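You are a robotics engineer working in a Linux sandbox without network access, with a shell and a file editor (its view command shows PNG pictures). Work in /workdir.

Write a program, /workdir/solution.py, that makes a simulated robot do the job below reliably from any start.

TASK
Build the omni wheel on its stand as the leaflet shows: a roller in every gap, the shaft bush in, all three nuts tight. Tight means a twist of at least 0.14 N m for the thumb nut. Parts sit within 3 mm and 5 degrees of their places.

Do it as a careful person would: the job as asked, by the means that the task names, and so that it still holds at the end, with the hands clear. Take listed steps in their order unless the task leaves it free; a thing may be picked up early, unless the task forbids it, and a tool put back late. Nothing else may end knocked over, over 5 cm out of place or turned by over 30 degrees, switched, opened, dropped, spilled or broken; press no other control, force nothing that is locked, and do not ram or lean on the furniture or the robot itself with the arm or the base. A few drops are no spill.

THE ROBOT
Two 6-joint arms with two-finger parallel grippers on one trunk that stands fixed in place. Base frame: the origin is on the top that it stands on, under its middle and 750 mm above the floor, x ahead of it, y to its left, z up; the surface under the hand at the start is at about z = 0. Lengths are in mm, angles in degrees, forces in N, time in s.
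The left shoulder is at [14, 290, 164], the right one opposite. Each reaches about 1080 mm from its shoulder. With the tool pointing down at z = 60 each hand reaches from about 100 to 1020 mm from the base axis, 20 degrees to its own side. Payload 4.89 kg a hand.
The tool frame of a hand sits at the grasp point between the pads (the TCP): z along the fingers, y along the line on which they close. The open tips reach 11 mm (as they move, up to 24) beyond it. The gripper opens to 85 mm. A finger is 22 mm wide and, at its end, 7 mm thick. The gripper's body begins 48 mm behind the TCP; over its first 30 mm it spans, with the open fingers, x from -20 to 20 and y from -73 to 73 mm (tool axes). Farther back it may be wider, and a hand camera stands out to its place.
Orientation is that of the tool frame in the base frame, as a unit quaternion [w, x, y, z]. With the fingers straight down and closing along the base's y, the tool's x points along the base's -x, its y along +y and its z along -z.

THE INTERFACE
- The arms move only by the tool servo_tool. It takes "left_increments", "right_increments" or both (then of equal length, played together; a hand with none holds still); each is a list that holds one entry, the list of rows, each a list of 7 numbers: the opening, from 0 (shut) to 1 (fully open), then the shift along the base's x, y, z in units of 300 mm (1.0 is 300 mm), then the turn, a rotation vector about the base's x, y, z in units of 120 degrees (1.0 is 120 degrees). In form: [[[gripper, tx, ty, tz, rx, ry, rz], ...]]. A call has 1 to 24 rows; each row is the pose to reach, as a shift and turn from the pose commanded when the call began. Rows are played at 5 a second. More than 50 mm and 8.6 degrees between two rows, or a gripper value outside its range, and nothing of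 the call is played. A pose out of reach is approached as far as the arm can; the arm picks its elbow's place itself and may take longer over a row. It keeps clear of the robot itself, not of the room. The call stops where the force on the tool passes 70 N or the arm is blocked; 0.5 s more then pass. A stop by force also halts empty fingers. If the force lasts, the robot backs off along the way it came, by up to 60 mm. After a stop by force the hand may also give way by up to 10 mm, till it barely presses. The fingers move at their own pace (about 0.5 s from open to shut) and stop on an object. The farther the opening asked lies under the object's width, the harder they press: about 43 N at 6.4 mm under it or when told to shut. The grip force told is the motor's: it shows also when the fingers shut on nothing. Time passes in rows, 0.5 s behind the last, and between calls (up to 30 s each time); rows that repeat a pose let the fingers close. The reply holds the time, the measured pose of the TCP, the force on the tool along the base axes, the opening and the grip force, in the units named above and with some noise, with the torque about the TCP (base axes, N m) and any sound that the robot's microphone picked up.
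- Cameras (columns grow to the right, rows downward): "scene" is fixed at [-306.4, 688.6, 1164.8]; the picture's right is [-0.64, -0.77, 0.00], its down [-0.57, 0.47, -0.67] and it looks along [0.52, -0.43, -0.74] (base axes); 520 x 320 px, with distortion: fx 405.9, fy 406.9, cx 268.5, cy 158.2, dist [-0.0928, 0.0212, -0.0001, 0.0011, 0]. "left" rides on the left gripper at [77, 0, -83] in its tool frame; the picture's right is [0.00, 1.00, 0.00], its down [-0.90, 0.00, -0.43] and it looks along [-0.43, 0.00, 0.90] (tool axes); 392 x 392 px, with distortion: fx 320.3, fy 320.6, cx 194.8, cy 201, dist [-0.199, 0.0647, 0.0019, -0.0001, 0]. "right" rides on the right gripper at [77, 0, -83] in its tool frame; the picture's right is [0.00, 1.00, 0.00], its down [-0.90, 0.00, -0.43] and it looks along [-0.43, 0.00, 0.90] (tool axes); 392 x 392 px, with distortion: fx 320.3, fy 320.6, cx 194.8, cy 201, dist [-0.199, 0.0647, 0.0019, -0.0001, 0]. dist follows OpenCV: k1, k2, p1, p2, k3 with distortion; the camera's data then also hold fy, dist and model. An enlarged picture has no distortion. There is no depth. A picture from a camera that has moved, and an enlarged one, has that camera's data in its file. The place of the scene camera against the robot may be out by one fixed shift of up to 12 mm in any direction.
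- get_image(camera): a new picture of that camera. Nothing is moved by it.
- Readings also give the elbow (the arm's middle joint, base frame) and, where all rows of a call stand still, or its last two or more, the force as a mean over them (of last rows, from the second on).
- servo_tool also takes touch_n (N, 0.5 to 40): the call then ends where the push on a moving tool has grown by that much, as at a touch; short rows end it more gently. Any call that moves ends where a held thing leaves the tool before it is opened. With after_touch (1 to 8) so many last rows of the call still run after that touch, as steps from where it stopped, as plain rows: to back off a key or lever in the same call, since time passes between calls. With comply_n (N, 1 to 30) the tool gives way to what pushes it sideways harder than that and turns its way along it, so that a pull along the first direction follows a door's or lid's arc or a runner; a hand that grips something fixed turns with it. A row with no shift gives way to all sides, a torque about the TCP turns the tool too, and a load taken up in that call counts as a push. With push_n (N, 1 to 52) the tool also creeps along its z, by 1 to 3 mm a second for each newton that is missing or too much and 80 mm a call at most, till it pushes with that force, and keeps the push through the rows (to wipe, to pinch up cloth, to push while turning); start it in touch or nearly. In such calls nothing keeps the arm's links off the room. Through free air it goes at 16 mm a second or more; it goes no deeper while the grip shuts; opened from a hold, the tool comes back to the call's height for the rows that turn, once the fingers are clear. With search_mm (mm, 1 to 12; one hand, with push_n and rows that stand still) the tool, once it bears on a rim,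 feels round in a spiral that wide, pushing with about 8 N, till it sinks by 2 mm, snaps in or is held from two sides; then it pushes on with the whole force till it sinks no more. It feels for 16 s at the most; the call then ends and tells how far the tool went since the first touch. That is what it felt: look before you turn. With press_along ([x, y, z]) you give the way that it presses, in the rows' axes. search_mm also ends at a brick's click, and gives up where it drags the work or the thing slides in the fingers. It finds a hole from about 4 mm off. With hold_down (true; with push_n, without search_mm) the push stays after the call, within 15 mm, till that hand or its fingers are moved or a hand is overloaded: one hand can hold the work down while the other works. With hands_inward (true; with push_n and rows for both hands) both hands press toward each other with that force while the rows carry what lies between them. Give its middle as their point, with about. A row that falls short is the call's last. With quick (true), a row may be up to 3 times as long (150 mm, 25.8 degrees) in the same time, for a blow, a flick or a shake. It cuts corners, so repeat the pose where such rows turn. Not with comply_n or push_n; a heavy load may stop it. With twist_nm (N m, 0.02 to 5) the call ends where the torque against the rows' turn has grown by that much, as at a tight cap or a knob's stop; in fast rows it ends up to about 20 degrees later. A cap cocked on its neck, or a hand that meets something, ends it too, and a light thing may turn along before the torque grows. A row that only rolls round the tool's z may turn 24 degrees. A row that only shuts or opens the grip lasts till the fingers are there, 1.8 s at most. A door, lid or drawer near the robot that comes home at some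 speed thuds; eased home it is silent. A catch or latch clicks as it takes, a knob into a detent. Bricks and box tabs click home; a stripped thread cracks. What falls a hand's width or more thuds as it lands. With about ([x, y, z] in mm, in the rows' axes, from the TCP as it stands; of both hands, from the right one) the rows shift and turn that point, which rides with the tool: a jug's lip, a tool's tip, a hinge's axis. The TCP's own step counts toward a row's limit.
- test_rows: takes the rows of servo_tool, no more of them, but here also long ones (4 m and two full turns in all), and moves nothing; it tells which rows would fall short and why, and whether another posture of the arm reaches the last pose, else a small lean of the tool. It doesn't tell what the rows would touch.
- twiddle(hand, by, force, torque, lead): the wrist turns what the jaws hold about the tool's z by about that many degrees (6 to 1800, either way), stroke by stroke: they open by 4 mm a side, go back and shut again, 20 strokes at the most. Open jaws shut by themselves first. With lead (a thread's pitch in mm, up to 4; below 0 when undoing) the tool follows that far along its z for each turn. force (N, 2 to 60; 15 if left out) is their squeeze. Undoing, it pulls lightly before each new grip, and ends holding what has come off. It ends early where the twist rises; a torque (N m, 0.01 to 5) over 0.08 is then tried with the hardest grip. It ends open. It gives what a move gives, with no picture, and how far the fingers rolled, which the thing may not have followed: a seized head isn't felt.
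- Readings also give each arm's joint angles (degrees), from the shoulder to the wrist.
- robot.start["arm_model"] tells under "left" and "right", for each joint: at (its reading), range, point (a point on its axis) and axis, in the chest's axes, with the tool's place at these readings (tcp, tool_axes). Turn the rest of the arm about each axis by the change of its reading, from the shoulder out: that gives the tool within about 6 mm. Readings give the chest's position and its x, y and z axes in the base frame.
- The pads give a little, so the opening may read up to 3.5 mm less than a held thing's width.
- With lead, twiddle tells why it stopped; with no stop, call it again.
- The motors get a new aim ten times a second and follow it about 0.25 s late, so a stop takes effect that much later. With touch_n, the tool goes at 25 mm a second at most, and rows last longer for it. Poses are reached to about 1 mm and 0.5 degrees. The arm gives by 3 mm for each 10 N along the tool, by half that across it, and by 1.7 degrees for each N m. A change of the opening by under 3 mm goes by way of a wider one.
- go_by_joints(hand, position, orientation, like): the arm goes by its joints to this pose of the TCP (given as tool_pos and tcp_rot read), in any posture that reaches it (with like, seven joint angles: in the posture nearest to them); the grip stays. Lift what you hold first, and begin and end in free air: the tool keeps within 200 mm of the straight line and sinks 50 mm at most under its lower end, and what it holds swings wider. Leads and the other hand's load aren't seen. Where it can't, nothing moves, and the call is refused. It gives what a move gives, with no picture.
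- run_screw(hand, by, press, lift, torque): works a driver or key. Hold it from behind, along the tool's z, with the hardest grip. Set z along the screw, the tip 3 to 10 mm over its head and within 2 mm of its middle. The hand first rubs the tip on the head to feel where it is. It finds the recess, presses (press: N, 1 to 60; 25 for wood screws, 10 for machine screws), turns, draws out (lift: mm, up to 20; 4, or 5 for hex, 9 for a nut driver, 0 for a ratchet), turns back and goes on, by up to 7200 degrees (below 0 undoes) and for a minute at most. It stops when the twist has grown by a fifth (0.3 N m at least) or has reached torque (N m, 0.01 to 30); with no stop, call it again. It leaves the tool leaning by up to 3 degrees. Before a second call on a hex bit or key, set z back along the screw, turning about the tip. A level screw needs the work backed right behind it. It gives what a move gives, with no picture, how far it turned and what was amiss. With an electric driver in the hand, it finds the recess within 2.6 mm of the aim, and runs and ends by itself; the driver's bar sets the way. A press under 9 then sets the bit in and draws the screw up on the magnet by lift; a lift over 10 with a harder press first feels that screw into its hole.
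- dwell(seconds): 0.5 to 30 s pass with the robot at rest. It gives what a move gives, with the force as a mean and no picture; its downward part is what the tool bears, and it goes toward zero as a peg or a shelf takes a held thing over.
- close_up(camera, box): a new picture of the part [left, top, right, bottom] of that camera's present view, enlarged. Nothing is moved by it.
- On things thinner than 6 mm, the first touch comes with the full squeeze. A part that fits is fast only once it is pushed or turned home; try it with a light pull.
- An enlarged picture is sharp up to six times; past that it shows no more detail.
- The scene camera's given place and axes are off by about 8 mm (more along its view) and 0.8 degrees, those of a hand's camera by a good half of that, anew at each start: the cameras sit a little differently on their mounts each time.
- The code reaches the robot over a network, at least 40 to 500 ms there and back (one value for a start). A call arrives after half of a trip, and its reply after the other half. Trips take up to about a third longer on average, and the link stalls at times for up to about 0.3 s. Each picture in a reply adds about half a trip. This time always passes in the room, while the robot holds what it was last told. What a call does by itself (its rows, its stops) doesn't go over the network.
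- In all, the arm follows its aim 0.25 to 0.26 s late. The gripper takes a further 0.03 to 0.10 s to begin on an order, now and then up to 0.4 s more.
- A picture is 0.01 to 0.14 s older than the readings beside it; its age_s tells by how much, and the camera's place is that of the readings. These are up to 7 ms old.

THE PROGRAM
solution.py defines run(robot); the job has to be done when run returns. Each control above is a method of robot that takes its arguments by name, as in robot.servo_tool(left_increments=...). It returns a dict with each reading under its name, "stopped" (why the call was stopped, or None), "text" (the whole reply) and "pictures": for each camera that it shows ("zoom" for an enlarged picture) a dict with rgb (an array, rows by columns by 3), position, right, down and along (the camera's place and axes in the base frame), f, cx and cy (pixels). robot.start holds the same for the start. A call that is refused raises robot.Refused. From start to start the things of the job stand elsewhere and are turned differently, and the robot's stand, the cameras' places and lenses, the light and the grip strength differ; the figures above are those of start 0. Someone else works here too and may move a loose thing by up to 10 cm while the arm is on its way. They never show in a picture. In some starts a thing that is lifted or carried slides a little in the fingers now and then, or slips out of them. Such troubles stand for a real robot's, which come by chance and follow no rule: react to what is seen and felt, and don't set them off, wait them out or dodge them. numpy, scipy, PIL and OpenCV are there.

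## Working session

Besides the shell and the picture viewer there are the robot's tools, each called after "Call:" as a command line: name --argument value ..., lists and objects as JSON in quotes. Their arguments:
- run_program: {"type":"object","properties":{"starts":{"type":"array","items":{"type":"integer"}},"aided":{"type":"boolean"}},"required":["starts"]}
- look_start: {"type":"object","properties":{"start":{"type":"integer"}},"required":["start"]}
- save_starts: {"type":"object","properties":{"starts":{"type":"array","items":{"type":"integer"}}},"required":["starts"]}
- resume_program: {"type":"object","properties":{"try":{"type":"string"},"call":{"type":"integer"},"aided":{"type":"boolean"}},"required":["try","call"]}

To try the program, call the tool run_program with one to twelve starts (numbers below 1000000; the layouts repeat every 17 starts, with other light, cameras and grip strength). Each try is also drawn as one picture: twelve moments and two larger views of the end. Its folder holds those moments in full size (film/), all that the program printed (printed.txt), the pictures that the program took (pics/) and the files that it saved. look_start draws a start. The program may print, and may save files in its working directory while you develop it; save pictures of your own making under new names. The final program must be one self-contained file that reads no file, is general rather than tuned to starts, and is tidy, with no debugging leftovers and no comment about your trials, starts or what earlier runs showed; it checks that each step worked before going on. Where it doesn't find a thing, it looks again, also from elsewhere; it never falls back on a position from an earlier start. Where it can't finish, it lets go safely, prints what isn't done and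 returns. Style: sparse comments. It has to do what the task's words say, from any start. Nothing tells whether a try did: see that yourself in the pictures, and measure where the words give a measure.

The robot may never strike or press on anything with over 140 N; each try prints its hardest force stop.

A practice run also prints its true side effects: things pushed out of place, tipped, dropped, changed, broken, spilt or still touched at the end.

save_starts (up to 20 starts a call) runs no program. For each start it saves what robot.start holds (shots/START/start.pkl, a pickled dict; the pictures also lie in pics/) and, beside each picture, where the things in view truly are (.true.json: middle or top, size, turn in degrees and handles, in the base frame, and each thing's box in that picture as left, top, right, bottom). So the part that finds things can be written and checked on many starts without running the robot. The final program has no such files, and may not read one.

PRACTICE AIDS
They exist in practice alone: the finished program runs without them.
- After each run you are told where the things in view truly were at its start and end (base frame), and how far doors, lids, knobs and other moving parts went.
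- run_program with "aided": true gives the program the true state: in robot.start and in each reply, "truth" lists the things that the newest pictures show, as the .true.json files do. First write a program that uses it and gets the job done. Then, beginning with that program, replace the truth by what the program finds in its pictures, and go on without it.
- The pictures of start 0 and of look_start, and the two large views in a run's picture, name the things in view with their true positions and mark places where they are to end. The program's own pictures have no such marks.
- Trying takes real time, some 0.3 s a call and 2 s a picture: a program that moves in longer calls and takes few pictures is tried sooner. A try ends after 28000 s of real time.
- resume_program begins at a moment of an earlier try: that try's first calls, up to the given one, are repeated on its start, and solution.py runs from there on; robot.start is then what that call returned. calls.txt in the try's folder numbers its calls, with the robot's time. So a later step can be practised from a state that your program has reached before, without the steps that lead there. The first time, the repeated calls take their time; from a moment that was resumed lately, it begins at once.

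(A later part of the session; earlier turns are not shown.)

```bash
cd /workdir/dev; ls; wc -l src/*; cat sum.sh; ls ../runs | tail -20
```

```text
ba0.py
base0.py
build.py
cal_left.pkl
cal_right.pkl
core0.py
devhooks.py
ed.py
geo.pkl
geo1.py
lib.py
ortho0.py
reach.pkl
show.py
src
sum.sh
sv
t1.py
t10.py
t11.py
t12.py
t13.py
t14.py
t15.py
t2.py
t3.py
t4.py
t5.py
t6.py
t7.py
t8.py
t9.py
util.py
v007.pkl
x1.py
x2.py
x3.py
x4.py
x5.py
x6.py
  128 src/a_geometry.py
  211 src/b_shapes.py
  280 src/c_vision.py
  150 src/d_table.py
  229 src/e_arm.py
   86 src/e_grasps.py
  514 src/f_job.py
 1598 total
cd /workdir/runs; date; for d in $1_*; do echo "$d $(tail -1 $d/log.txt) $(grep -c REST $d/log.txt) rests $(grep -c SHOVE $d/log.txt) shoves $(grep -c '  spot' $d/log.txt) spots"; done
015_start2
016_start2
017_start2
018_start17
018_start18
018_start22
018_start32
019_start35
019_start37
019_start38
019_start39
019_start40
019_start41
019_start42
019_start45
019_start47
019_start48
019_start49
019_start50
x
```

```bash
cd /workdir/dev; cat src/f_job.py
```

```text
# ---------------------------------------------------------------- finding the parts

ORDER = [BLUE] + 6 * [ROLLER] + [GREY, ORANGE] + 6 * [ROLLER] + [WHITE, BUSH] + 3 * [NUT]
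AREA = (90, 660, -660, 660)
SURE = 0.45
NEAR = 10
TIGHT = 0.17


def table_white(views):
    pixels = np.vstack([view.image[::4, ::4].reshape(-1, 3) for view in views])
    level = pixels.min(1)
    return np.median(pixels[level > np.percentile(level, 65)], 0)


class Scout:
    """Looks for the stand and the parts, and keeps the table's map."""

    def __init__(self, arms, table):
        self.arms, self.table = arms, table
        self.views, self.stand = [], None

    def arm_for(self, place):
        """The arm that serves this place; the other one gets out of the way."""
        arm, other = self.arms if place[1] > self.stand[1, 3] + 100 else self.arms[::-1]
        other.park()
        return arm

    def overview(self, rows=(290, 460), columns=(40, 240, 450)):
        self.views = []
        for arm, other in itertools.permutations(self.arms):
            other.park()
            views = []
            for index, y in enumerate(columns):
                for x in rows[::(-1) ** (index + 1)]:
                    arm.move(rise(max(0, 330 - arm.aim[2, 3])) @ arm.aim, view_pose((x, arm.sign * y - 25, 0), 450, 0, 0))
                    views.append(arm.photograph())
            arm.white = table_white(views)
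            self.views += views

    def begin(self):
        for rows in ((290, 460), (210, 380)):
            self.overview(rows)
            for _, guess in sweep(self.views, STAND, (150, 550, -250, 250))[:2]:
                stands = [self.calibrate(arm, guess) for arm in self.arms]
                if all(stand is not None for stand in stands):
                    return self.map_table(stands)
        raise Failed('the stand was not found')

    def calibrate(self, arm, guess):
        """Finds the camera's true place on the hand, and the stand's pose, from views all round the stand."""
        middle, views, shifts = guess[:3, 3], [], []
        heading = arm.heading(tool_pose(middle, 0))
        for yaw, pitch, reach in ((-135, 25, 320), (-60, 42, 300), (0, 25, 250), (135, 25, 320), (60, 42, 300),
                                  (0, 0, 330)):
            if arm.go(view_pose(middle, reach, heading + yaw, pitch)):
                views.append(arm.photograph(middle, 98))
                arm.play([arm.aim])
                shifts.append((views[-1].tool - arm.pose)[:3, 3])
        arm.park()
        for reach in (20, 10, 30) if len(views) > 2 else ():
            arm.error = frame()
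            stand, _ = fit_with_camera(views, STAND, guess, reach)
            stand = max((stand @ spin(yaw) for yaw in (0, 90, 180, 270)),
                        key=lambda pose: sum(agreement(view, STAND, pose) for view in views))
            stand, score = fit_with_camera(views, STAND, stand, 2)
            if score > SURE:
                arm.shift(np.median(shifts, 0), 0)
                return stand
        arm.error = frame()
        return None

    def map_table(self, stands):
        self.stand = levelled(np.mean(stands, 0))
        self.stand[2, 3] = FLANGE_TOP
        for arm, stand in zip(self.arms, stands):
            arm.shift(*2 * [(self.stand - stand)[:3, 3]])
        self.table.built.append(Item(STAND, self.stand))
        self.table.chart(self.views)
        for shape in (BLUE, ORANGE, WHITE, GREY, NUT, ROLLER, BUSH):
            y = self.stand[1, 3]
            side = (y - 60, AREA[3]) if isinstance(shape, Plate) else (AREA[2], y + 130)
            poses = self.spot(shape, self.views, AREA[:2] + side) + [None] * ORDER.count(shape)
            self.table.loose += [Item(shape, pose) for pose in poses[:ORDER.count(shape)]]
            self.table.refresh()

    def spot(self, shape, views, area):
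        """Poses of such parts that are not yet in the map, likeliest first."""
        finds = [(score, pose) for score, pose in sweep(views, shape, area) if self.table.overlap(shape, pose) < 0.25]
        ranked = []
        for score, pose in finds[:80]:
            near = [view for view in nearest_views(views, pose[:, 3])
                    if view.shows(at(pose, shape.edges[:, :3])).mean() > 0.7]
            if near:
                pose, _ = fit(near, shape, pose, 2, (3, 3, 3, 3, 3, 9))
                for part in filter(None, (shape, shape.marks)):
                    score += max(0.15, np.mean([agreement(view, part, pose) for view in near]))
                ranked.append((score - self.table.overlap(shape, pose), pose))
        return [pose for _, pose in distinct_finds(ranked, max(17, 0.9 * shape.radius))]

    def survey(self, arm, place, radius, pitches=(0, 25)):
        views = []
        for pitch in pitches:
            views.append(arm.look(place, radius, pitch, views[-1:]))
        return views

    def examine(self, shape, place, spread):
        """Looks for a part near the place from two sides; returns its pose, the agreement and the arm that looked."""
        heights = place[2] + np.arange(-12, 13, 3)
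        if spread > NEAR:
            heights = np.arange(8, 122 if norm((place - self.stand[:3, 3])[:2]) < 150 else 62, 4)
            place = np.r_[place[:2], heights.mean()]
        arm = self.arm_for(place)
        views = self.survey(arm, place, shape.radius + spread + 4)
        finds = search(views, shape, place, spread, heights, shape.attitudes, 400)
        finds = (find for find in finds if self.table.overlap(shape, find[1]) < 0.4)
        return *recognise(views, shape, finds, self.table.around(place, shape.radius + spread)), arm

    def guesses(self, item):
        """Places where the item may lie, each with a spread, from its last place to all over the table."""
        if item.pose is not None:
            yield item.pose[:3, 3], NEAR
        if item.place is not None:
            place = item.place * (1, 1, 0) + 20 * UP
            yield place, 45
            with contextlib.suppress(Again):
                views = self.survey(self.arm_for(place), place, 200)
                for pose in self.spot(item.shape, views, place[:2].repeat(2) + (-160, 160, -160, 160))[:2]:
                    yield pose[:3, 3], 30
        for rows, columns in (((290, 460), (40, 240, 450)), ((210, 370, 520), (10, 160, 340, 520))):
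            self.overview(rows, columns)
            for pose in self.spot(item.shape, self.views, AREA)[:4]:
                yield pose[:3, 3], 30
            for place in at(self.stand, ring((0, 0, 0), 60, 4)[:, :3]):
                yield place, 50

    def locate(self, item):
        """Measures the item's pose from near; returns the arm that saw it."""
        self.table.refresh(item)
        for place, spread in self.guesses(item):
            with contextlib.suppress(Again):
                pose, score, arm = self.examine(item.shape, place, spread)
                if spread > NEAR and score > 0.3:
                    pose, score, arm = self.examine(item.shape, pose[:3, 3], NEAR)
                if score > SURE:
                    item.pose, item.place = unrolled(item.shape, pose), pose[:3, 3]
                    self.table.refresh(item)
                    return arm
        raise Failed(f'no {item.shape.name} was found')

    def look_round(self, arm, item):
        """Finds out better how high the clutter near the item is."""
        self.table.carve(self.survey(arm, item.place, 220, (0, 25, 25)))
        self.table.refresh(item)


# ---------------------------------------------------------------- the job

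class Job:
    def __init__(self, robot):
        self.robot, self.table = robot, Table()
        self.arms = [Arm(robot, side, self.table) for side in ('left', 'right')]
        self.scout = Scout(self.arms, self.table)

    def build(self):
        self.scout.begin()
        for shape in ORDER[len(self.table.built) - 1:]:
            item, seat = next(item for item in self.table.loose if item.shape is shape), self.seat(shape)
            self.persist(item, lambda: self.install(item, seat))
            self.table.loose.remove(item)
            self.table.built.append(item)
            self.table.refresh()
        for nut in self.table.built[-3:-1]:
            self.persist(nut, lambda: self.tighten(self.scout.arm_for(nut.place), nut.pose))

    def persist(self, item, step):
        for _ in range(10):
            try:
                return step()
            except (Again, self.robot.Refused) as trouble:
                print(f'{item.shape.name}: {trouble}; trying again')
                if isinstance(trouble, Lost):
                    item.pose, item.place = None, trouble.place
                self.empty_hands(item)
        raise Failed(f'the {item.shape.name} could not be fitted')

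    def withdraw(self):
        """Lets go and takes both hands away from the work."""
        self.table.refresh()
        for arm in self.arms:
            try:
                if arm.opening < arm.width - 1.5:
                    self.release(arm)
                arm.park()
            except (Again, self.robot.Refused) as trouble:
                print(f'the {arm.side} arm is not parked: {trouble}')

    def seat(self, shape):
        """Where the next part of this shape belongs."""
        stand, built = self.scout.stand, self.table.built
        top = [item for item in built if not isinstance(item.shape, Round)][-1]
        count = sum(item.shape is shape for item in built)
        level = rise(top.pose[2, 3] - FLANGE_TOP) @ stand
        if shape is ROLLER:
            gap = top.pose @ spin(top.shape.first_gap + 60 * count)
            return unrolled(shape, gap @ frame((ROLLER_CIRCLE, 0, -ROLLER_SINK), (90, 0, 0)))
        if shape is NUT:
            return level @ frame(STUDS[count] + NUT.half * UP)
        return level @ rise(12 - BUSH.half if shape is BUSH else shape.thickness)

    def install(self, item, seat):
        """Brings the item to its seat, by way of other places if it lies awkwardly."""
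        for _ in range(9):
            arm = self.scout.locate(item)
            if self.at_seat(item, seat) or self.bring(arm, item, seat):
                break
        else:
            raise Failed(f'the {item.shape.name} lies where it cannot be gripped')
        item.pose, item.place = seat, seat[:3, 3]
        if item.shape is BUSH:
            self.press(arm, at(seat, (0, 0, BUSH.half)))
        if item.shape is NUT:
            self.run_down(arm, seat)
            self.tighten(arm, seat)
        self.check_seated(arm, item, seat)

    def at_seat(self, item, seat):
        """Whether the item is seated, or lacks only being pushed or screwed down."""
        over = np.clip((item.pose - seat)[2, 3], 0, {BUSH: 15, NUT: 8}.get(item.shape, 0))
        off, turned = misfit(item.shape, item.pose, rise(over) @ seat)
        return off < (5 if item.shape is NUT else 2.2) and turned < (20 if item.shape is NUT else 4)

    def bring(self, arm, item, seat):
        """Takes the item one move nearer to its seat; tells whether it is there now."""
        plan = self.plan(arm, item, seat)
        if plan is None:
            self.scout.look_round(arm, item)
            plan = self.plan(arm, item, seat)
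        if plan is None:
            self.shove(arm, item)
            return False
        grasp, goal, tool = plan
        self.pick(arm, item, grasp)
        if goal is seat:
            self.insert(arm, seat, tool)
        else:
            self.set_down(arm, item, goal, tool)
        return goal is seat

    # planning

    def plan(self, arm, item, seat):
        """A grasp, a goal for the item and the tool's pose there. The goal is the seat or a place to grip it anew."""
        shape, options = item.shape, []
        for grasp in grasps(shape):
            tool = item.pose @ grasp.tool
            if lean_of(tool) < 52 and arm.ease(tool) > -15:
                ways = [tool @ rise(-back) for back in (0, 12, 30)]
                if min(self.table.clearance(pose, grasp.width + extra) for pose in ways for extra in (0, 12)) > -0.3:
                    cramped = self.table.headroom(tool, grasp.width + 12) < 0
                    options.append((grasp.cost + arm.effort(tool) + 15 * cramped, grasp))
        options.sort(key=lambda option: option[0])

        @functools.cache
        def reachable(grasp):
            tool = item.pose @ grasp.tool
            return arm.route(tool @ rise(-30), [tool, rise(25) @ tool]) is not None

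        def plans(goal):
            for cost, grasp in options:
                for same in shape.alike if grasp.mounts or goal is not seat else ():
                    tool = goal @ same @ grasp.tool
                    if lean_of(tool) < (5 if shape is ROLLER and goal is seat else 47) and arm.ease(tool) > 5:
                        yield cost + arm.effort(tool), grasp, tool

        for goal in itertools.chain([seat], self.rests(arm, item)):
            for _, grasp, tool in sorted(itertools.islice(plans(goal), 700), key=lambda plan: plan[0]):
                if (goal is seat or self.table.clearance(tool, grasp.width + 6) > 0) and reachable(grasp):
                    return grasp, goal, tool
        return None

    def rests(self, arm, item):
        """Poses at a free place in which the item can be put down, the most useful first."""
        spots = [(norm(place - item.place) - 3 * min(room, 70) + 2 * max(0, place[0] - 330), place)
                 for place, room in self.table.free_spots()
                 if room > item.shape.radius + 10 and arm.ease(tool_pose(place + 30 * UP, 0)) > 40
                 and arm.sign * (place[1] - self.scout.stand[1, 3] - 100) > 30]
        if spots:
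            place = min(spots, key=lambda spot: spot[0])[1]
            yaws = arm.heading(tool_pose(place, 0)) - arm.sign * np.array([20, 60, -20, 100, -60, 140, -120])
            if isinstance(item.shape, Plate):
                attitudes = item.shape.level[::5]
            else:
                attitudes = [UPRIGHT] * (item.shape is not ROLLER) + [spin(yaw) @ frame(turn=(0, 90, 0)) for yaw in yaws]
            for attitude in attitudes:
                rest = frame(place + (3 - item.shape.lowest(attitude)) * UP) @ attitude
                if max(misfit(item.shape, item.pose, rest)) > 30:
                    yield rest

    # handling

    def pick(self, arm, item, grasp):
        shape = item.shape
        arm.opening = grasp.width + 12
        arm.reach(item.pose @ grasp.tool @ rise(-30))
        view = arm.photograph(item.place, shape.radius + 10)
        pose, score = fit([view], shape, item.pose, 2, (2, 2, 0.3, 2, 2, 2), others=self.table.around(item.place, 20))
        if score < 0.8 * SURE or distance(pose, item.pose) > 3:
            raise Again('it has been moved')
        item.pose = nudged(item.pose, (pose - item.pose)[:3, 3])
        tool = item.pose @ grasp.tool
        arm.move(tool @ rise(-20))
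        if arm.move(tool, pace=5, touch_n=6) and distance(arm.pose, tool) > 2:
            arm.move(tool @ rise(-30))
            raise Again('the fingers met something')
        arm.grip(grasp.width - 9)
        if abs(arm.width - grasp.width) > 3:
            arm.grip(grasp.width + 12)
            arm.move(tool @ rise(-30))
            raise Again('the fingers missed it')
        arm.load, arm.source = Item(shape, inv(arm.pose) @ item.pose), tool
        arm.lift(25)

    def measure_load(self, arm):
        """Finds how the load sits in the fingers, where it may have slid."""
        shape = arm.load.shape
        view = arm.photograph((arm.pose @ arm.load.pose)[:3, 3], shape.radius + 10)
        expected = view.tool @ arm.load.pose
        best = fit([view], shape, expected, 2, (2, 2, 0.03, 0.5, 0.5, 0.5), view.pose)
        if best[1] < 0.65 or distance(best[0], expected) > 2:
            pads = rise(tip_reach(arm.width) - 3)
            for turn, x, z in itertools.product((0, 12, -12), (0, 5, -5), (0, 4, -4, 8)):
                guess = view.tool @ pads @ frame((x, 0, z), (0, turn, 0)) @ inv(pads) @ arm.load.pose
                found = fit([view], shape, guess, 2.5, (4, 1, 4, 1, 8, 1), view.tool)
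                best = max(best, found, key=lambda result: result[1])
        if best[1] < SURE:
            raise Again('it does not show in the fingers')
        arm.load.pose = inv(view.tool) @ best[0]

    def lower(self, arm, goal, tool, entry, slack):
        """Lowers the load to the goal, feeling for the way in at the height entry above it."""
        arm.reach(rise(entry + 12) @ aligned(tool, arm.load, goal))
        for offset in np.vstack([np.zeros((2, 3)), ring((0, 0, 0), 1.2, 6)[:, :3]]):
            self.measure_load(arm)
            tool = frame(offset) @ aligned(tool, arm.load, goal)
            stop = rise(np.clip(0.7 - self.table.finger_room(tool, arm.width + 6), 0, 8)) @ tool
            arm.move(rise(entry + 4) @ tool)
            if not arm.move(stop, pace=3, touch_n=6) or arm.pose[2, 3] - tool[2, 3] < slack:
                return
            arm.move(rise(entry + 8) @ tool, pace=14)
        raise Again('it does not go in')

    def release(self, arm, gap=7):
        arm.grip(arm.width + gap)
        arm.move(arm.aim @ rise(-12), rise(25) @ arm.aim @ rise(-12), pace=14)

    def insert(self, arm, seat, tool):
        shape = arm.load.shape
        if shape is NUT:
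            return self.start_nut(arm, seat, tool)
        if shape is ROLLER:
            self.lower(arm, seat, tool, 16, 2)
        elif shape is BUSH:
            self.lower(arm, seat, tool, 60, 12)
        else:
            self.lower(arm, seat, tool, STUD_TOP - seat[2, 3] + shape.thickness, 8)
        return self.release(arm)

    def press(self, arm, place):
        """Pushes down on a place with shut fingers."""
        tool = tool_pose(place + tip_reach(0) * UP, arm.yaw)
        arm.reach(rise(25) @ tool)
        arm.grip(0)
        arm.move(rise(-8) @ tool, pace=3, touch_n=15)
        arm.move(rise(35) @ tool, pace=14)
        arm.grip(50)

    def shove(self, arm, item):
        """Pushes an item that cannot be gripped toward free room with shut fingers."""
        table, points, options = self.table, at(item.pose, item.shape.skin[::7]), []
        low, high = table.room(points[:, 2].min() + 4), table.room(60)
        leans = np.vstack([np.zeros(3), ring((0, 0, 0), 25, 6)[:, :3]])
        for way in ring((0, 0, 0), 1, 24, -7.5, 352.5)[:, :3]:
            if min(table.above(points + along * way, table.heights) for along in range(14, 45, 4)) < -3:
                continue
            behind, goal = ((points - item.place) @ way).min() - 15, table.cells(item.place + 35 * way)
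            for turn, lean in itertools.product(range(0, 360, 90), leans):
                tool = frame(item.place, lean) @ tool_pose(tip_reach(0) * UP, heading_of(way) + turn)
                path = [frame((behind + along) * way) @ tool for along in range(0, 41, 8)]
                lift = max(0, 1 - min(table.clearance(pose, 0) for pose in path + [path[0] @ rise(-40)]))
                bite = points[:, 2].max() - item.place[2] - lift
                if bite > 2 and min(arm.ease(path[0]), arm.ease(path[-1])) > -10:
                    gain = min(low[goal], 40) + 0.5 * min(high[goal], 110) + 3 * min(bite, 6)
                    options.append((arm.effort(path[-1]) - gain, rise(lift) @ path[0], rise(lift) @ path[-1]))
        for _, start, end in sorted(options, key=lambda option: option[0])[:20]:
            arm.opening = 0
            if arm.go(start @ rise(-40), [start, end]):
                if not arm.move(start, pace=5, touch_n=4):
                    arm.move(end, pace=4, touch_n=6)
                item.pose, item.place = None, item.place + 0.8 * (arm.pose - start)[:3, 3]
                arm.move(arm.aim @ rise(-40))
                return
        raise Again('it can be neither gripped nor pushed')

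    def set_down(self, arm, item, goal, tool):
        arm.reach(rise(20) @ aligned(tool, arm.load, goal))
        self.measure_load(arm)
        tool = aligned(tool, arm.load, goal)
        arm.move(rise(8) @ tool)
        arm.move(rise(-4) @ tool, pace=2, touch_n=2)
        item.pose, item.place = goal, goal[:3, 3]
        self.release(arm, 12)

    def empty_hands(self, item):
        """Puts back what a hand still holds."""
        for arm in self.arms:
            try:
                if arm.load:
                    if not arm.go(rise(25) @ arm.source):
                        arm.move(rise(80) @ arm.aim, rise(150) @ arm.source, rise(25) @ arm.source)
                    arm.move(arm.source, pace=3, touch_n=4)
                    self.release(arm, 12)
            except Lost as loss:
                item.pose, item.place = None, loss.place

    def check_seated(self, arm, item, seat):
        shape, place = item.shape, seat[:3, 3]
        views = [arm.photograph(place, shape.radius + 10)]
        views.append(arm.look(place, shape.radius + 10, 0, views))
        others = self.table.around(place, shape.radius)
        pose, _ = fit(views, shape, seat, 2, (5, 5, 5, 2, 2, 2), others=others)
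        off, turned = misfit(shape, pose, seat)
        if np.mean([agreement(view, shape, pose, others) for view in views]) < 0.5 or off > 2.7 or turned > 4.7:
            raise Again('it is not seated')
        if isinstance(shape, Plate):
            item.pose = rise(seat[2, 3] - pose[2, 3]) @ levelled(pose)

    # nuts

    def start_nut(self, arm, seat, tool):
        """Sets the nut on its stud and turns it till the thread has caught."""
        self.lower(arm, rise(5.5) @ seat, tool, 6.5, 3.5)
        angles = np.arange(8, arm.yaw - arm.heading(arm.aim) + 155, 8)
        arm.play([seat @ spin(-angle) @ inv(seat) @ arm.aim for angle in angles], twist_nm=0.12)

    def stroke(self, arm, nut, hold, first, last, opening, twist):
        """Grips the nut anew at the yaw first and turns it toward last; returns how far it came before the twist rose.

        nut is the place on the nut's axis at the TCP's height, and hold the TCP's distance from that axis.
        """
        def arc(start, end):
            yaws = np.linspace(start, end, int(abs(end - start) / (8.2 if hold else 22.5)) + 2)
            return [frame(nut) @ spin(yaw) @ frame((hold, 0, 0)) @ DOWN for yaw in yaws]

        arm.grip(NUT.width + 7, 1)
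        arm.play(arc(arm.yaw, first))
        arm.grip(opening, 1)
        return first - arm.yaw if arm.play(arc(first, last)[1:], twist_nm=twist) else np.inf

    def run_down(self, arm, seat):
        """Spins the nut down by its top with long strokes, the finger tips just over the bush's head."""
        nut = seat[:3, 3] + (5.7 + tip_reach(NUT.width)) * UP
        heading = arm.heading(tool_pose(nut, 0))
        arm.grip(NUT.width + 10, 1)
        if distance(arm.aim, frame(nut)) > 12:
            arm.reach(tool_pose(nut + 20 * UP, heading))
        arm.move(tool_pose(nut, arm.yaw), pace=5, touch_n=6)
        for count in range(12):
            turned = self.stroke(arm, nut, 0, heading + 155, heading - 155, NUT.width - 2.5, 0.12)
            if (turned < np.inf or count >= 5) and self.nut_height(arm, seat) < 2.7:
                arm.grip(NUT.width + 7, 1)
                return arm.lift(12)
        self.release(arm)
        raise Again('it does not run down')

    def nut_height(self, arm, seat):
        view = arm.photograph(seat[:3, 3] + 3 * UP, 28)
        found = [fit([view], NUT, rise(height) @ seat, 2, (0.02, 0.02, 5, 0.1, 0.1, 0.1)) for height in (0, 3, 6)]
        pose, score = max(found, key=lambda result: result[1])
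        if score < SURE:
            self.release(arm)
            raise Again('it is not on the stud')
        return (pose - seat)[2, 3]

    def tighten(self, arm, seat):
        """Turns the nut tight with short strokes, the pads low on it and set outward to clear the bush."""
        nut = seat[:3, 3] + (tip_reach(NUT.width) - 2.5) * UP
        heading, outward = arm.heading(tool_pose(nut, 0)), heading_of((seat - self.scout.stand)[:, 3])
        middle = heading + wrapped(outward - heading, 180)
        hold = 6 * np.cos(np.radians(middle - outward))
        start = frame(nut) @ spin(middle) @ frame((hold, 0, 0)) @ DOWN
        arm.opening = NUT.width + 7
        arm.reach(rise(22) @ start)
        if arm.move(start, pace=5, touch_n=6) and distance(arm.pose, start) > 2:
            arm.lift(25)
            raise Again('the fingers met something')
        stroke = functools.partial(self.stroke, arm, nut, hold, middle + 32, middle - 32, NUT.width - 10)
        tight = any(stroke(TIGHT) < 26 and arm.width > NUT.width - 3 for _ in range(24))
        if tight:
            stroke(1.5 * TIGHT)
        self.release(arm)
        if not tight:
            raise Again('it does not get tight')


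def run(robot):
    job = Job(robot)
    try:
        job.build()
        print('The wheel is built.')
    except (Failed, Again, robot.Refused) as trouble:
        missing = [shape.name for shape in ORDER[max(0, len(job.table.built) - 1):]]
        print(f'Not finished: {trouble}. Still to do: {", ".join(missing) or "checking the nuts"}.')
    job.withdraw()
```

```bash
cd /workdir/dev; cat src/e_arm.py src/e_grasps.py
```

```text
# ---------------------------------------------------------------- the arms

DOWN = frame(turn=(0, 180, 0))
OPEN = 85.0


def tool_pose(place, yaw):
    """Fingers straight down, the camera looking toward the heading yaw."""
    return frame(place) @ spin(yaw) @ DOWN


def view_pose(target, reach, yaw, pitch):
    """The tool pose at which the camera looks at the target, pitch degrees off straight down."""
    camera = spin(yaw) @ frame(turn=(0, 25.5 - pitch, 0)) @ DOWN @ CAMERA
    camera[:3, 3] = target - reach * camera[:3, 2]
    return camera @ inv(CAMERA)


class Lost(Again):
    """The held part has left the fingers."""

    def __init__(self, place):
        super().__init__('it slipped out')
        self.place = place


class Arm:
    """One arm with its gripper and its camera.

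    pose is the measured pose of the tool and aim the commanded one; load is the held Item, posed in the tool frame.
    """

    def __init__(self, robot, side, table):
        self.robot, self.side, self.table = robot, side, table
        self.sign = 1 if side == 'left' else -1
        self.base = np.array(robot.start['arm_model'][side]['point'][0]) + robot.start['chest position']
        self.first_picture = robot.start['pictures'].get(side)
        self.error, self.white = np.eye(4), np.full(3, 180.0)
        self.camera_shift, self.tool_shift = np.zeros(3), np.zeros(3)
        self.opening, self.load, self.source = OPEN, None, None
        self.read(robot.start)
        self.aim = self.pose

    def read(self, reply):
        w, x, y, z = reply[self.side + '_tcp_rot']
        self.pose = frame(reply[self.side + '_tool_pos'] + self.tool_shift)
        self.pose[:3, :3] = Rotation.from_quat([x, y, z, w]).as_matrix()
        self.width = reply[self.side + '_width']
        self.force = np.array(reply[self.side + '_ft_force'])
        self.torque = np.array(reply[self.side + '_wrist_torque'])
        return reply['stopped'] and reply['text']

    def shift(self, tool, camera):
        """Corrects the places that the robot tells for the tool and for the camera."""
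        self.tool_shift, self.camera_shift = self.tool_shift + tool, self.camera_shift + camera
        self.pose, self.aim = frame(tool) @ self.pose, frame(tool) @ self.aim

    # reach

    def heading(self, pose):
        """The direction in which the arm points at this tool pose."""
        out = at(pose, (0, 0, -242)) - self.base
        return heading_of(out) + self.sign * np.degrees(np.arcsin(min(1, 134 / norm(out[:2]))))

    def ease(self, pose):
        """Roughly how far this tool pose is from the arm's limits and from its own body."""
        plane = spin(self.heading(pose))[:3, :3]
        wrist = at(pose, (0, 0, -242)) - self.base
        link = unit(np.cross(pose[:3, 2], plane[:, 1]))
        stretch = norm(((wrist - 100 * link) @ plane)[::2])
        body = norm(((at(pose, (0, 0, -70)) - self.base) @ plane)[::2])
        roll = abs(heading_of(-link @ pose[:3, :3]))
        return min(stretch - 160, 790 - stretch, body - 174, norm(wrist[:2]) - 165, 10 * (167 - roll))

    def effort(self, pose):
        """How awkward a tool pose is."""
        x, y, yaw = self.angles(pose)
        return np.hypot(x, y) + 0.15 * abs(yaw - self.heading(pose)) + 2 * max(0, 15 - self.ease(pose))

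    def angles(self, pose):
        """The tool's lean, as a turn, and its yaw, counted so that the last joint stays in range."""
        lean = swing(-UP, pose[:3, 2])
        heading = self.heading(pose)
        yaw = heading_of(-(frame(turn=-lean) @ pose)[:3, 0])
        return np.array([lean[0], lean[1], heading + wrapped(yaw - heading)])

    @property
    def yaw(self):
        return self.angles(self.aim)[2]

    def between(self, start, end, shares):
        a, b = self.angles(start), self.angles(end)
        poses = []
        for share in shares:
            x, y, yaw = a + share * (b - a)
            poses.append(frame(start[:3, 3] + share * (end - start)[:3, 3], (x, y, 0)) @ spin(yaw) @ DOWN)
        return poses

    def way(self, start, end, pace):
        """Rows from start to end, at most pace mm apart, that speed up and slow down."""
        turn = np.abs(self.angles(end) - self.angles(start))
        rows = max(distance(start, end) / pace, (turn[2] + norm(turn[:2])) / 8)
        for count in itertools.count(1):
            speed = np.minimum(1, 0.5 * np.minimum(np.arange(count) + 1, np.arange(count, 0, -1)))
            if speed.sum() >= rows:
                return self.between(start, end, speed.cumsum() / speed.sum())

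    def route(self, target, then=()):
        """Waypoints of a low, free way to the target from which the poses then are in reach too; or None."""
        load = at(self.load.pose, self.load.shape.skin[::29]) if self.load else np.empty((0, 3))

        def outward(pose):
            out = (pose[:3, 3] - self.base) * (1, 1, 0)
            return nudged(pose, unit(out) * max(0, 360 - norm(out)))

        def passing(stops):
            return [pose for a, b in zip(stops, stops[1:]) for pose in self.way(a, b, 12)]

        def raised(leg):
            needed = [pose[2, 3] + 12 - room for pose in passing(leg)
                      if (room := self.table.headroom(pose, self.width, load)) < 10]
            return [rise(max(0, max(needed, default=0) - pose[2, 3])) @ pose for pose in leg]

        for stops in ([self.aim, target], [self.aim, outward(self.aim), outward(target), target]):
            stops = [pose for leg in zip(stops, stops[1:]) for pose in raised(leg)] + [target]
            poses = passing([self.aim] + stops + list(then))
            if min(map(self.ease, poses)) > min(-20, self.ease(self.aim) - 1):
                chosen = [poses[i] for i in np.unique(np.linspace(0, len(poses) - 1, 24).astype(int))]
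                if 'short' not in self.robot.test_rows(**self.rows(chosen))['text']:
                    return stops
        return None

    # motion

    def rows(self, poses):
        rows, last = [], np.zeros(3)
        for pose in poses:
            turn = turn_of(pose @ inv(self.aim))
            last = min(turn, turn - 360 * unit(turn), key=lambda option: norm(option - last))
            rows.append(np.r_[self.opening / OPEN, (pose - self.aim)[:3, 3] / 300, last / 120].tolist())
        return {self.side + '_increments': [rows]}

    def play(self, poses, **options):
        """Goes through the poses; tells whether a touch or the like stopped it."""
        for first in range(0, len(poses), 24):
            chunk = poses[first:first + 24]
            stopped = self.read(self.robot.servo_tool(**self.rows(chunk), **options))
            self.follow(chunk[-1], stopped)
            if self.load and (self.width < self.opening + 1.5 or 'left the tool' in (stopped or '')):
                here = np.argmin([distance(self.pose, pose) for pose in poses])
                place, self.load = (poses[max(0, here - 3)] @ self.load.pose)[:3, 3], None
                raise Lost(place)
            if stopped:
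                return True
        return False

    def follow(self, end, stopped):
        """Keeps aim in step with the pose that the robot holds as commanded."""
        travel = (end - self.aim)[:3, 3]
        miss, twist = (self.pose - end)[:3, 3], turn_of(self.pose @ inv(end))
        if stopped and "row's line" in stopped:
            along = unit(travel) * (unit(travel) @ miss)
            end, miss = nudged(end, along), miss - along
        elif stopped:
            end = self.pose
        elif norm(travel) > 5 and norm(self.force) < 3:
            end = nudged(end, 0.1 * miss, 0.05 * twist)
        astray = norm(miss) > 2 + 0.4 * norm(self.force) or norm(twist) > 1.5
        self.aim = self.pose if astray else end

    def move(self, *targets, pace=44, **options):
        legs = [(a, b) for a, b in zip((self.aim,) + targets, targets) if not np.allclose(a, b, atol=1e-3)]
        return self.play([pose for a, b in legs for pose in self.way(a, b, pace)] + [targets[-1]], **options)

    def lift(self, height):
        self.move(rise(height) @ self.aim, pace=14)

    def go(self, target, then=()):
        """Travels to the target if there is a way; tells whether there was one."""
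        stops = self.route(target, then)
        if stops is None:
            return False
        if self.move(*stops, pace=26 if self.load else 44) or distance(self.pose, target) > 4:
            self.lift(20)
            raise Again('the arm was held up')
        return True

    def reach(self, target):
        if not self.go(target):
            raise Again('the arm finds no way')

    def park(self):
        home = tool_pose((360, self.sign * 400, 320), 0)
        if distance(self.aim, home) > 120 and not self.go(home):
            self.move(rise(max(0, 320 - self.aim[2, 3])) @ self.aim, home)

    def grip(self, opening, rows=3):
        self.opening, self.load = float(np.clip(opening, 0, OPEN)), None
        self.play([self.aim] * rows)

    # pictures

    def photograph(self, target=None, radius=None):
        """The whole picture, or an enlarged one of a ball round the target."""
        if target is None:
            return View(self.robot.get_image(camera=self.side)['pictures'][self.side], self, self.width)
        lens = View(self.first_picture, self, self.width)
        local = at(inv(self.pose @ CAMERA @ self.error), target)
        size = np.array(lens.image.shape[1::-1])
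        half = np.clip(lens.focal[0] * radius / local[2], size.min() / 12, size.min() / 2)
        middle = np.clip(lens.pixels(local), half, size - half)
        box = np.rint(np.r_[middle - half, middle + half]).astype(int).tolist()
        return View(self.robot.close_up(camera=self.side, box=box)['pictures']['zoom'], self, self.width)

    def look(self, target, radius, pitch=25, unlike=()):
        """A picture of the target from a place in reach, and from another side than the views unlike."""
        options, self.opening = [], OPEN
        for back, turn, slant in itertools.product((0, 60, 130, 220), range(-140, 141, 35), (0, 12, 25, 38)):
            pose = view_pose(target, 175 + radius + back, self.yaw + turn, slant)
            eye = at(pose, CAMERA[:3, 3])
            if all(angle_between(eye - target, view.eye - target) > 23 for view in unlike):
                cost = back + 0.6 * abs(turn) + 2 * abs(slant - pitch) + 300 * self.table.hides(target, eye)
                options.append((cost, pose))
        for _, pose in sorted(options, key=lambda option: option[0]):
            if self.ease(pose) > 0 and self.table.headroom(pose, self.opening) > 15 and self.go(pose):
                return self.photograph(target, radius)
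        raise Again('no view of it')


# ---------------------------------------------------------------- ways to hold the parts

def lean_of(tool):
    return np.degrees(np.arccos(np.clip(-tool[2, 2], -1, 1)))


def unrolled(shape, pose):
    """The pose without a slight tilt; a turned part is also rolled about its axis so that its y lies level."""
    tilt = tilt_of(pose)
    if isinstance(shape, Plate):
        return levelled(pose) if tilt < 0.8 else pose
    if abs(wrapped(tilt, 90)) < 2.5:
        tilt -= wrapped(tilt, 90)
    return frame(pose[:3, 3]) @ spin(heading_of(pose[:3, 2])) @ frame(turn=(0, tilt, 0))


class Grasp:
    """A hold on a part. tips is the pose of the closed finger tips in the part's frame."""

    def __init__(self, tips, width, cost, mounts):
        self.tool = tips @ rise(-tip_reach(width))
        self.width, self.cost, self.mounts = width, cost, mounts


def plate_grasps(plate):
    """On the floors of two opposite gaps, the leaning finger in the middle of the gap."""
    for gap, lean, less in itertools.product(range(6), (0, 12, -12, 22, -22, 30, -30, 36, -36), (0, 2)):
        dip = 11 * np.sin(np.radians(abs(lean)))
        depth = min(2 + 0.35 * plate.thickness, plate.thickness - 2 - dip) - less
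        aside = (depth + dip) * np.tan(np.radians(lean)) / 2
        tips = spin(plate.first_gap + 60 * gap + 90) @ frame((-aside, 0, -depth), (0, lean, 0)) @ DOWN
        yield Grasp(tips, plate.width, 10 * less, True)


def side_grasps(shape, heights, mounts):
    """Across a turned part at these heights along its axis; mounts tells from height and pitch if it can be fitted so."""
    levels = np.arange(-shape.half, shape.half, 0.5)
    radii = np.interp(levels, *shape.profile.T)
    for height, pitch, beyond in itertools.product(heights, range(-165, 181, 15), (0, 3, 6)):
        sine = np.sin(np.radians(abs(pitch)))
        tips = frame((-np.sign(pitch) * beyond, 0, height), (0, pitch, 0)) @ DOWN
        x, _, z = at(inv(tips), np.outer(levels, UP)).T
        between = radii * ((np.abs(x) < 10) & (z < -1.5))
        touched = between > max(0, between.max() - 0.8)
        if touched.sum() > 6 and between.max() > 0.4 * shape.width and (sine > 0.6 or not beyond):
            cost = 3 * max(0, 6 + z[touched].min()) + max(0, 16 - touched.sum()) + 0.5 * abs(height) * sine
            for roll in Round.alike:
                yield Grasp(roll @ tips, 2 * between.max(), cost, mounts(height, abs(pitch)))


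def end_grasps(width, depths, mounts=False):
    """On the end faces of a turned part, the tips at these depths beyond its axis."""
    along_axis = frame(turn=(0, 90, 0)) @ spin(90)
    for roll, (rank, depth) in itertools.product(ROLLER.alike, enumerate(depths)):
        yield Grasp(roll @ along_axis @ rise(depth), width, 15 * (rank + (not mounts)), mounts)


@functools.cache
def grasps(shape):
    if shape is ROLLER:
        return [*end_grasps(30, (-4, -5.5), True), *side_grasps(shape, (0,), lambda height, pitch: False)]
    if shape is BUSH:
        return [*end_grasps(62, (5,)), *side_grasps(shape, (22, 0, -15), lambda height, pitch: height > 19 and pitch < 35)]
    if shape is NUT:
        return [*end_grasps(15, (6, 0)), *side_grasps(shape, (-1, 1.5), lambda height, pitch: pitch == 0)]
    return list(plate_grasps(shape))


def aligned(tool, load, goal):
    """The tool pose near this one at which the load lies at the goal."""
    held = tool @ load.pose
    if isinstance(load.shape, Plate):
        turn = min((turn_of(goal @ same @ inv(held)) for same in Plate.alike), key=norm)
    else:
        turn = swing(held[:3, 2], goal[:3, 2] * np.sign(goal[:3, 2] @ held[:3, 2]))
    tool = nudged(tool, turn=turn)
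    return nudged(tool, (goal - tool @ load.pose)[:3, 3])


def misfit(shape, pose, goal):
    """How far a part is from the goal, in mm and in degrees."""
    if isinstance(shape, Plate):
        return distance(pose, goal), min(norm(turn_of(goal @ same @ inv(pose))) for same in shape.alike)
    return distance(pose, goal), min(angle_between(pose[:3, 2], (goal @ same)[:3, 2]) for same in shape.alike)
```

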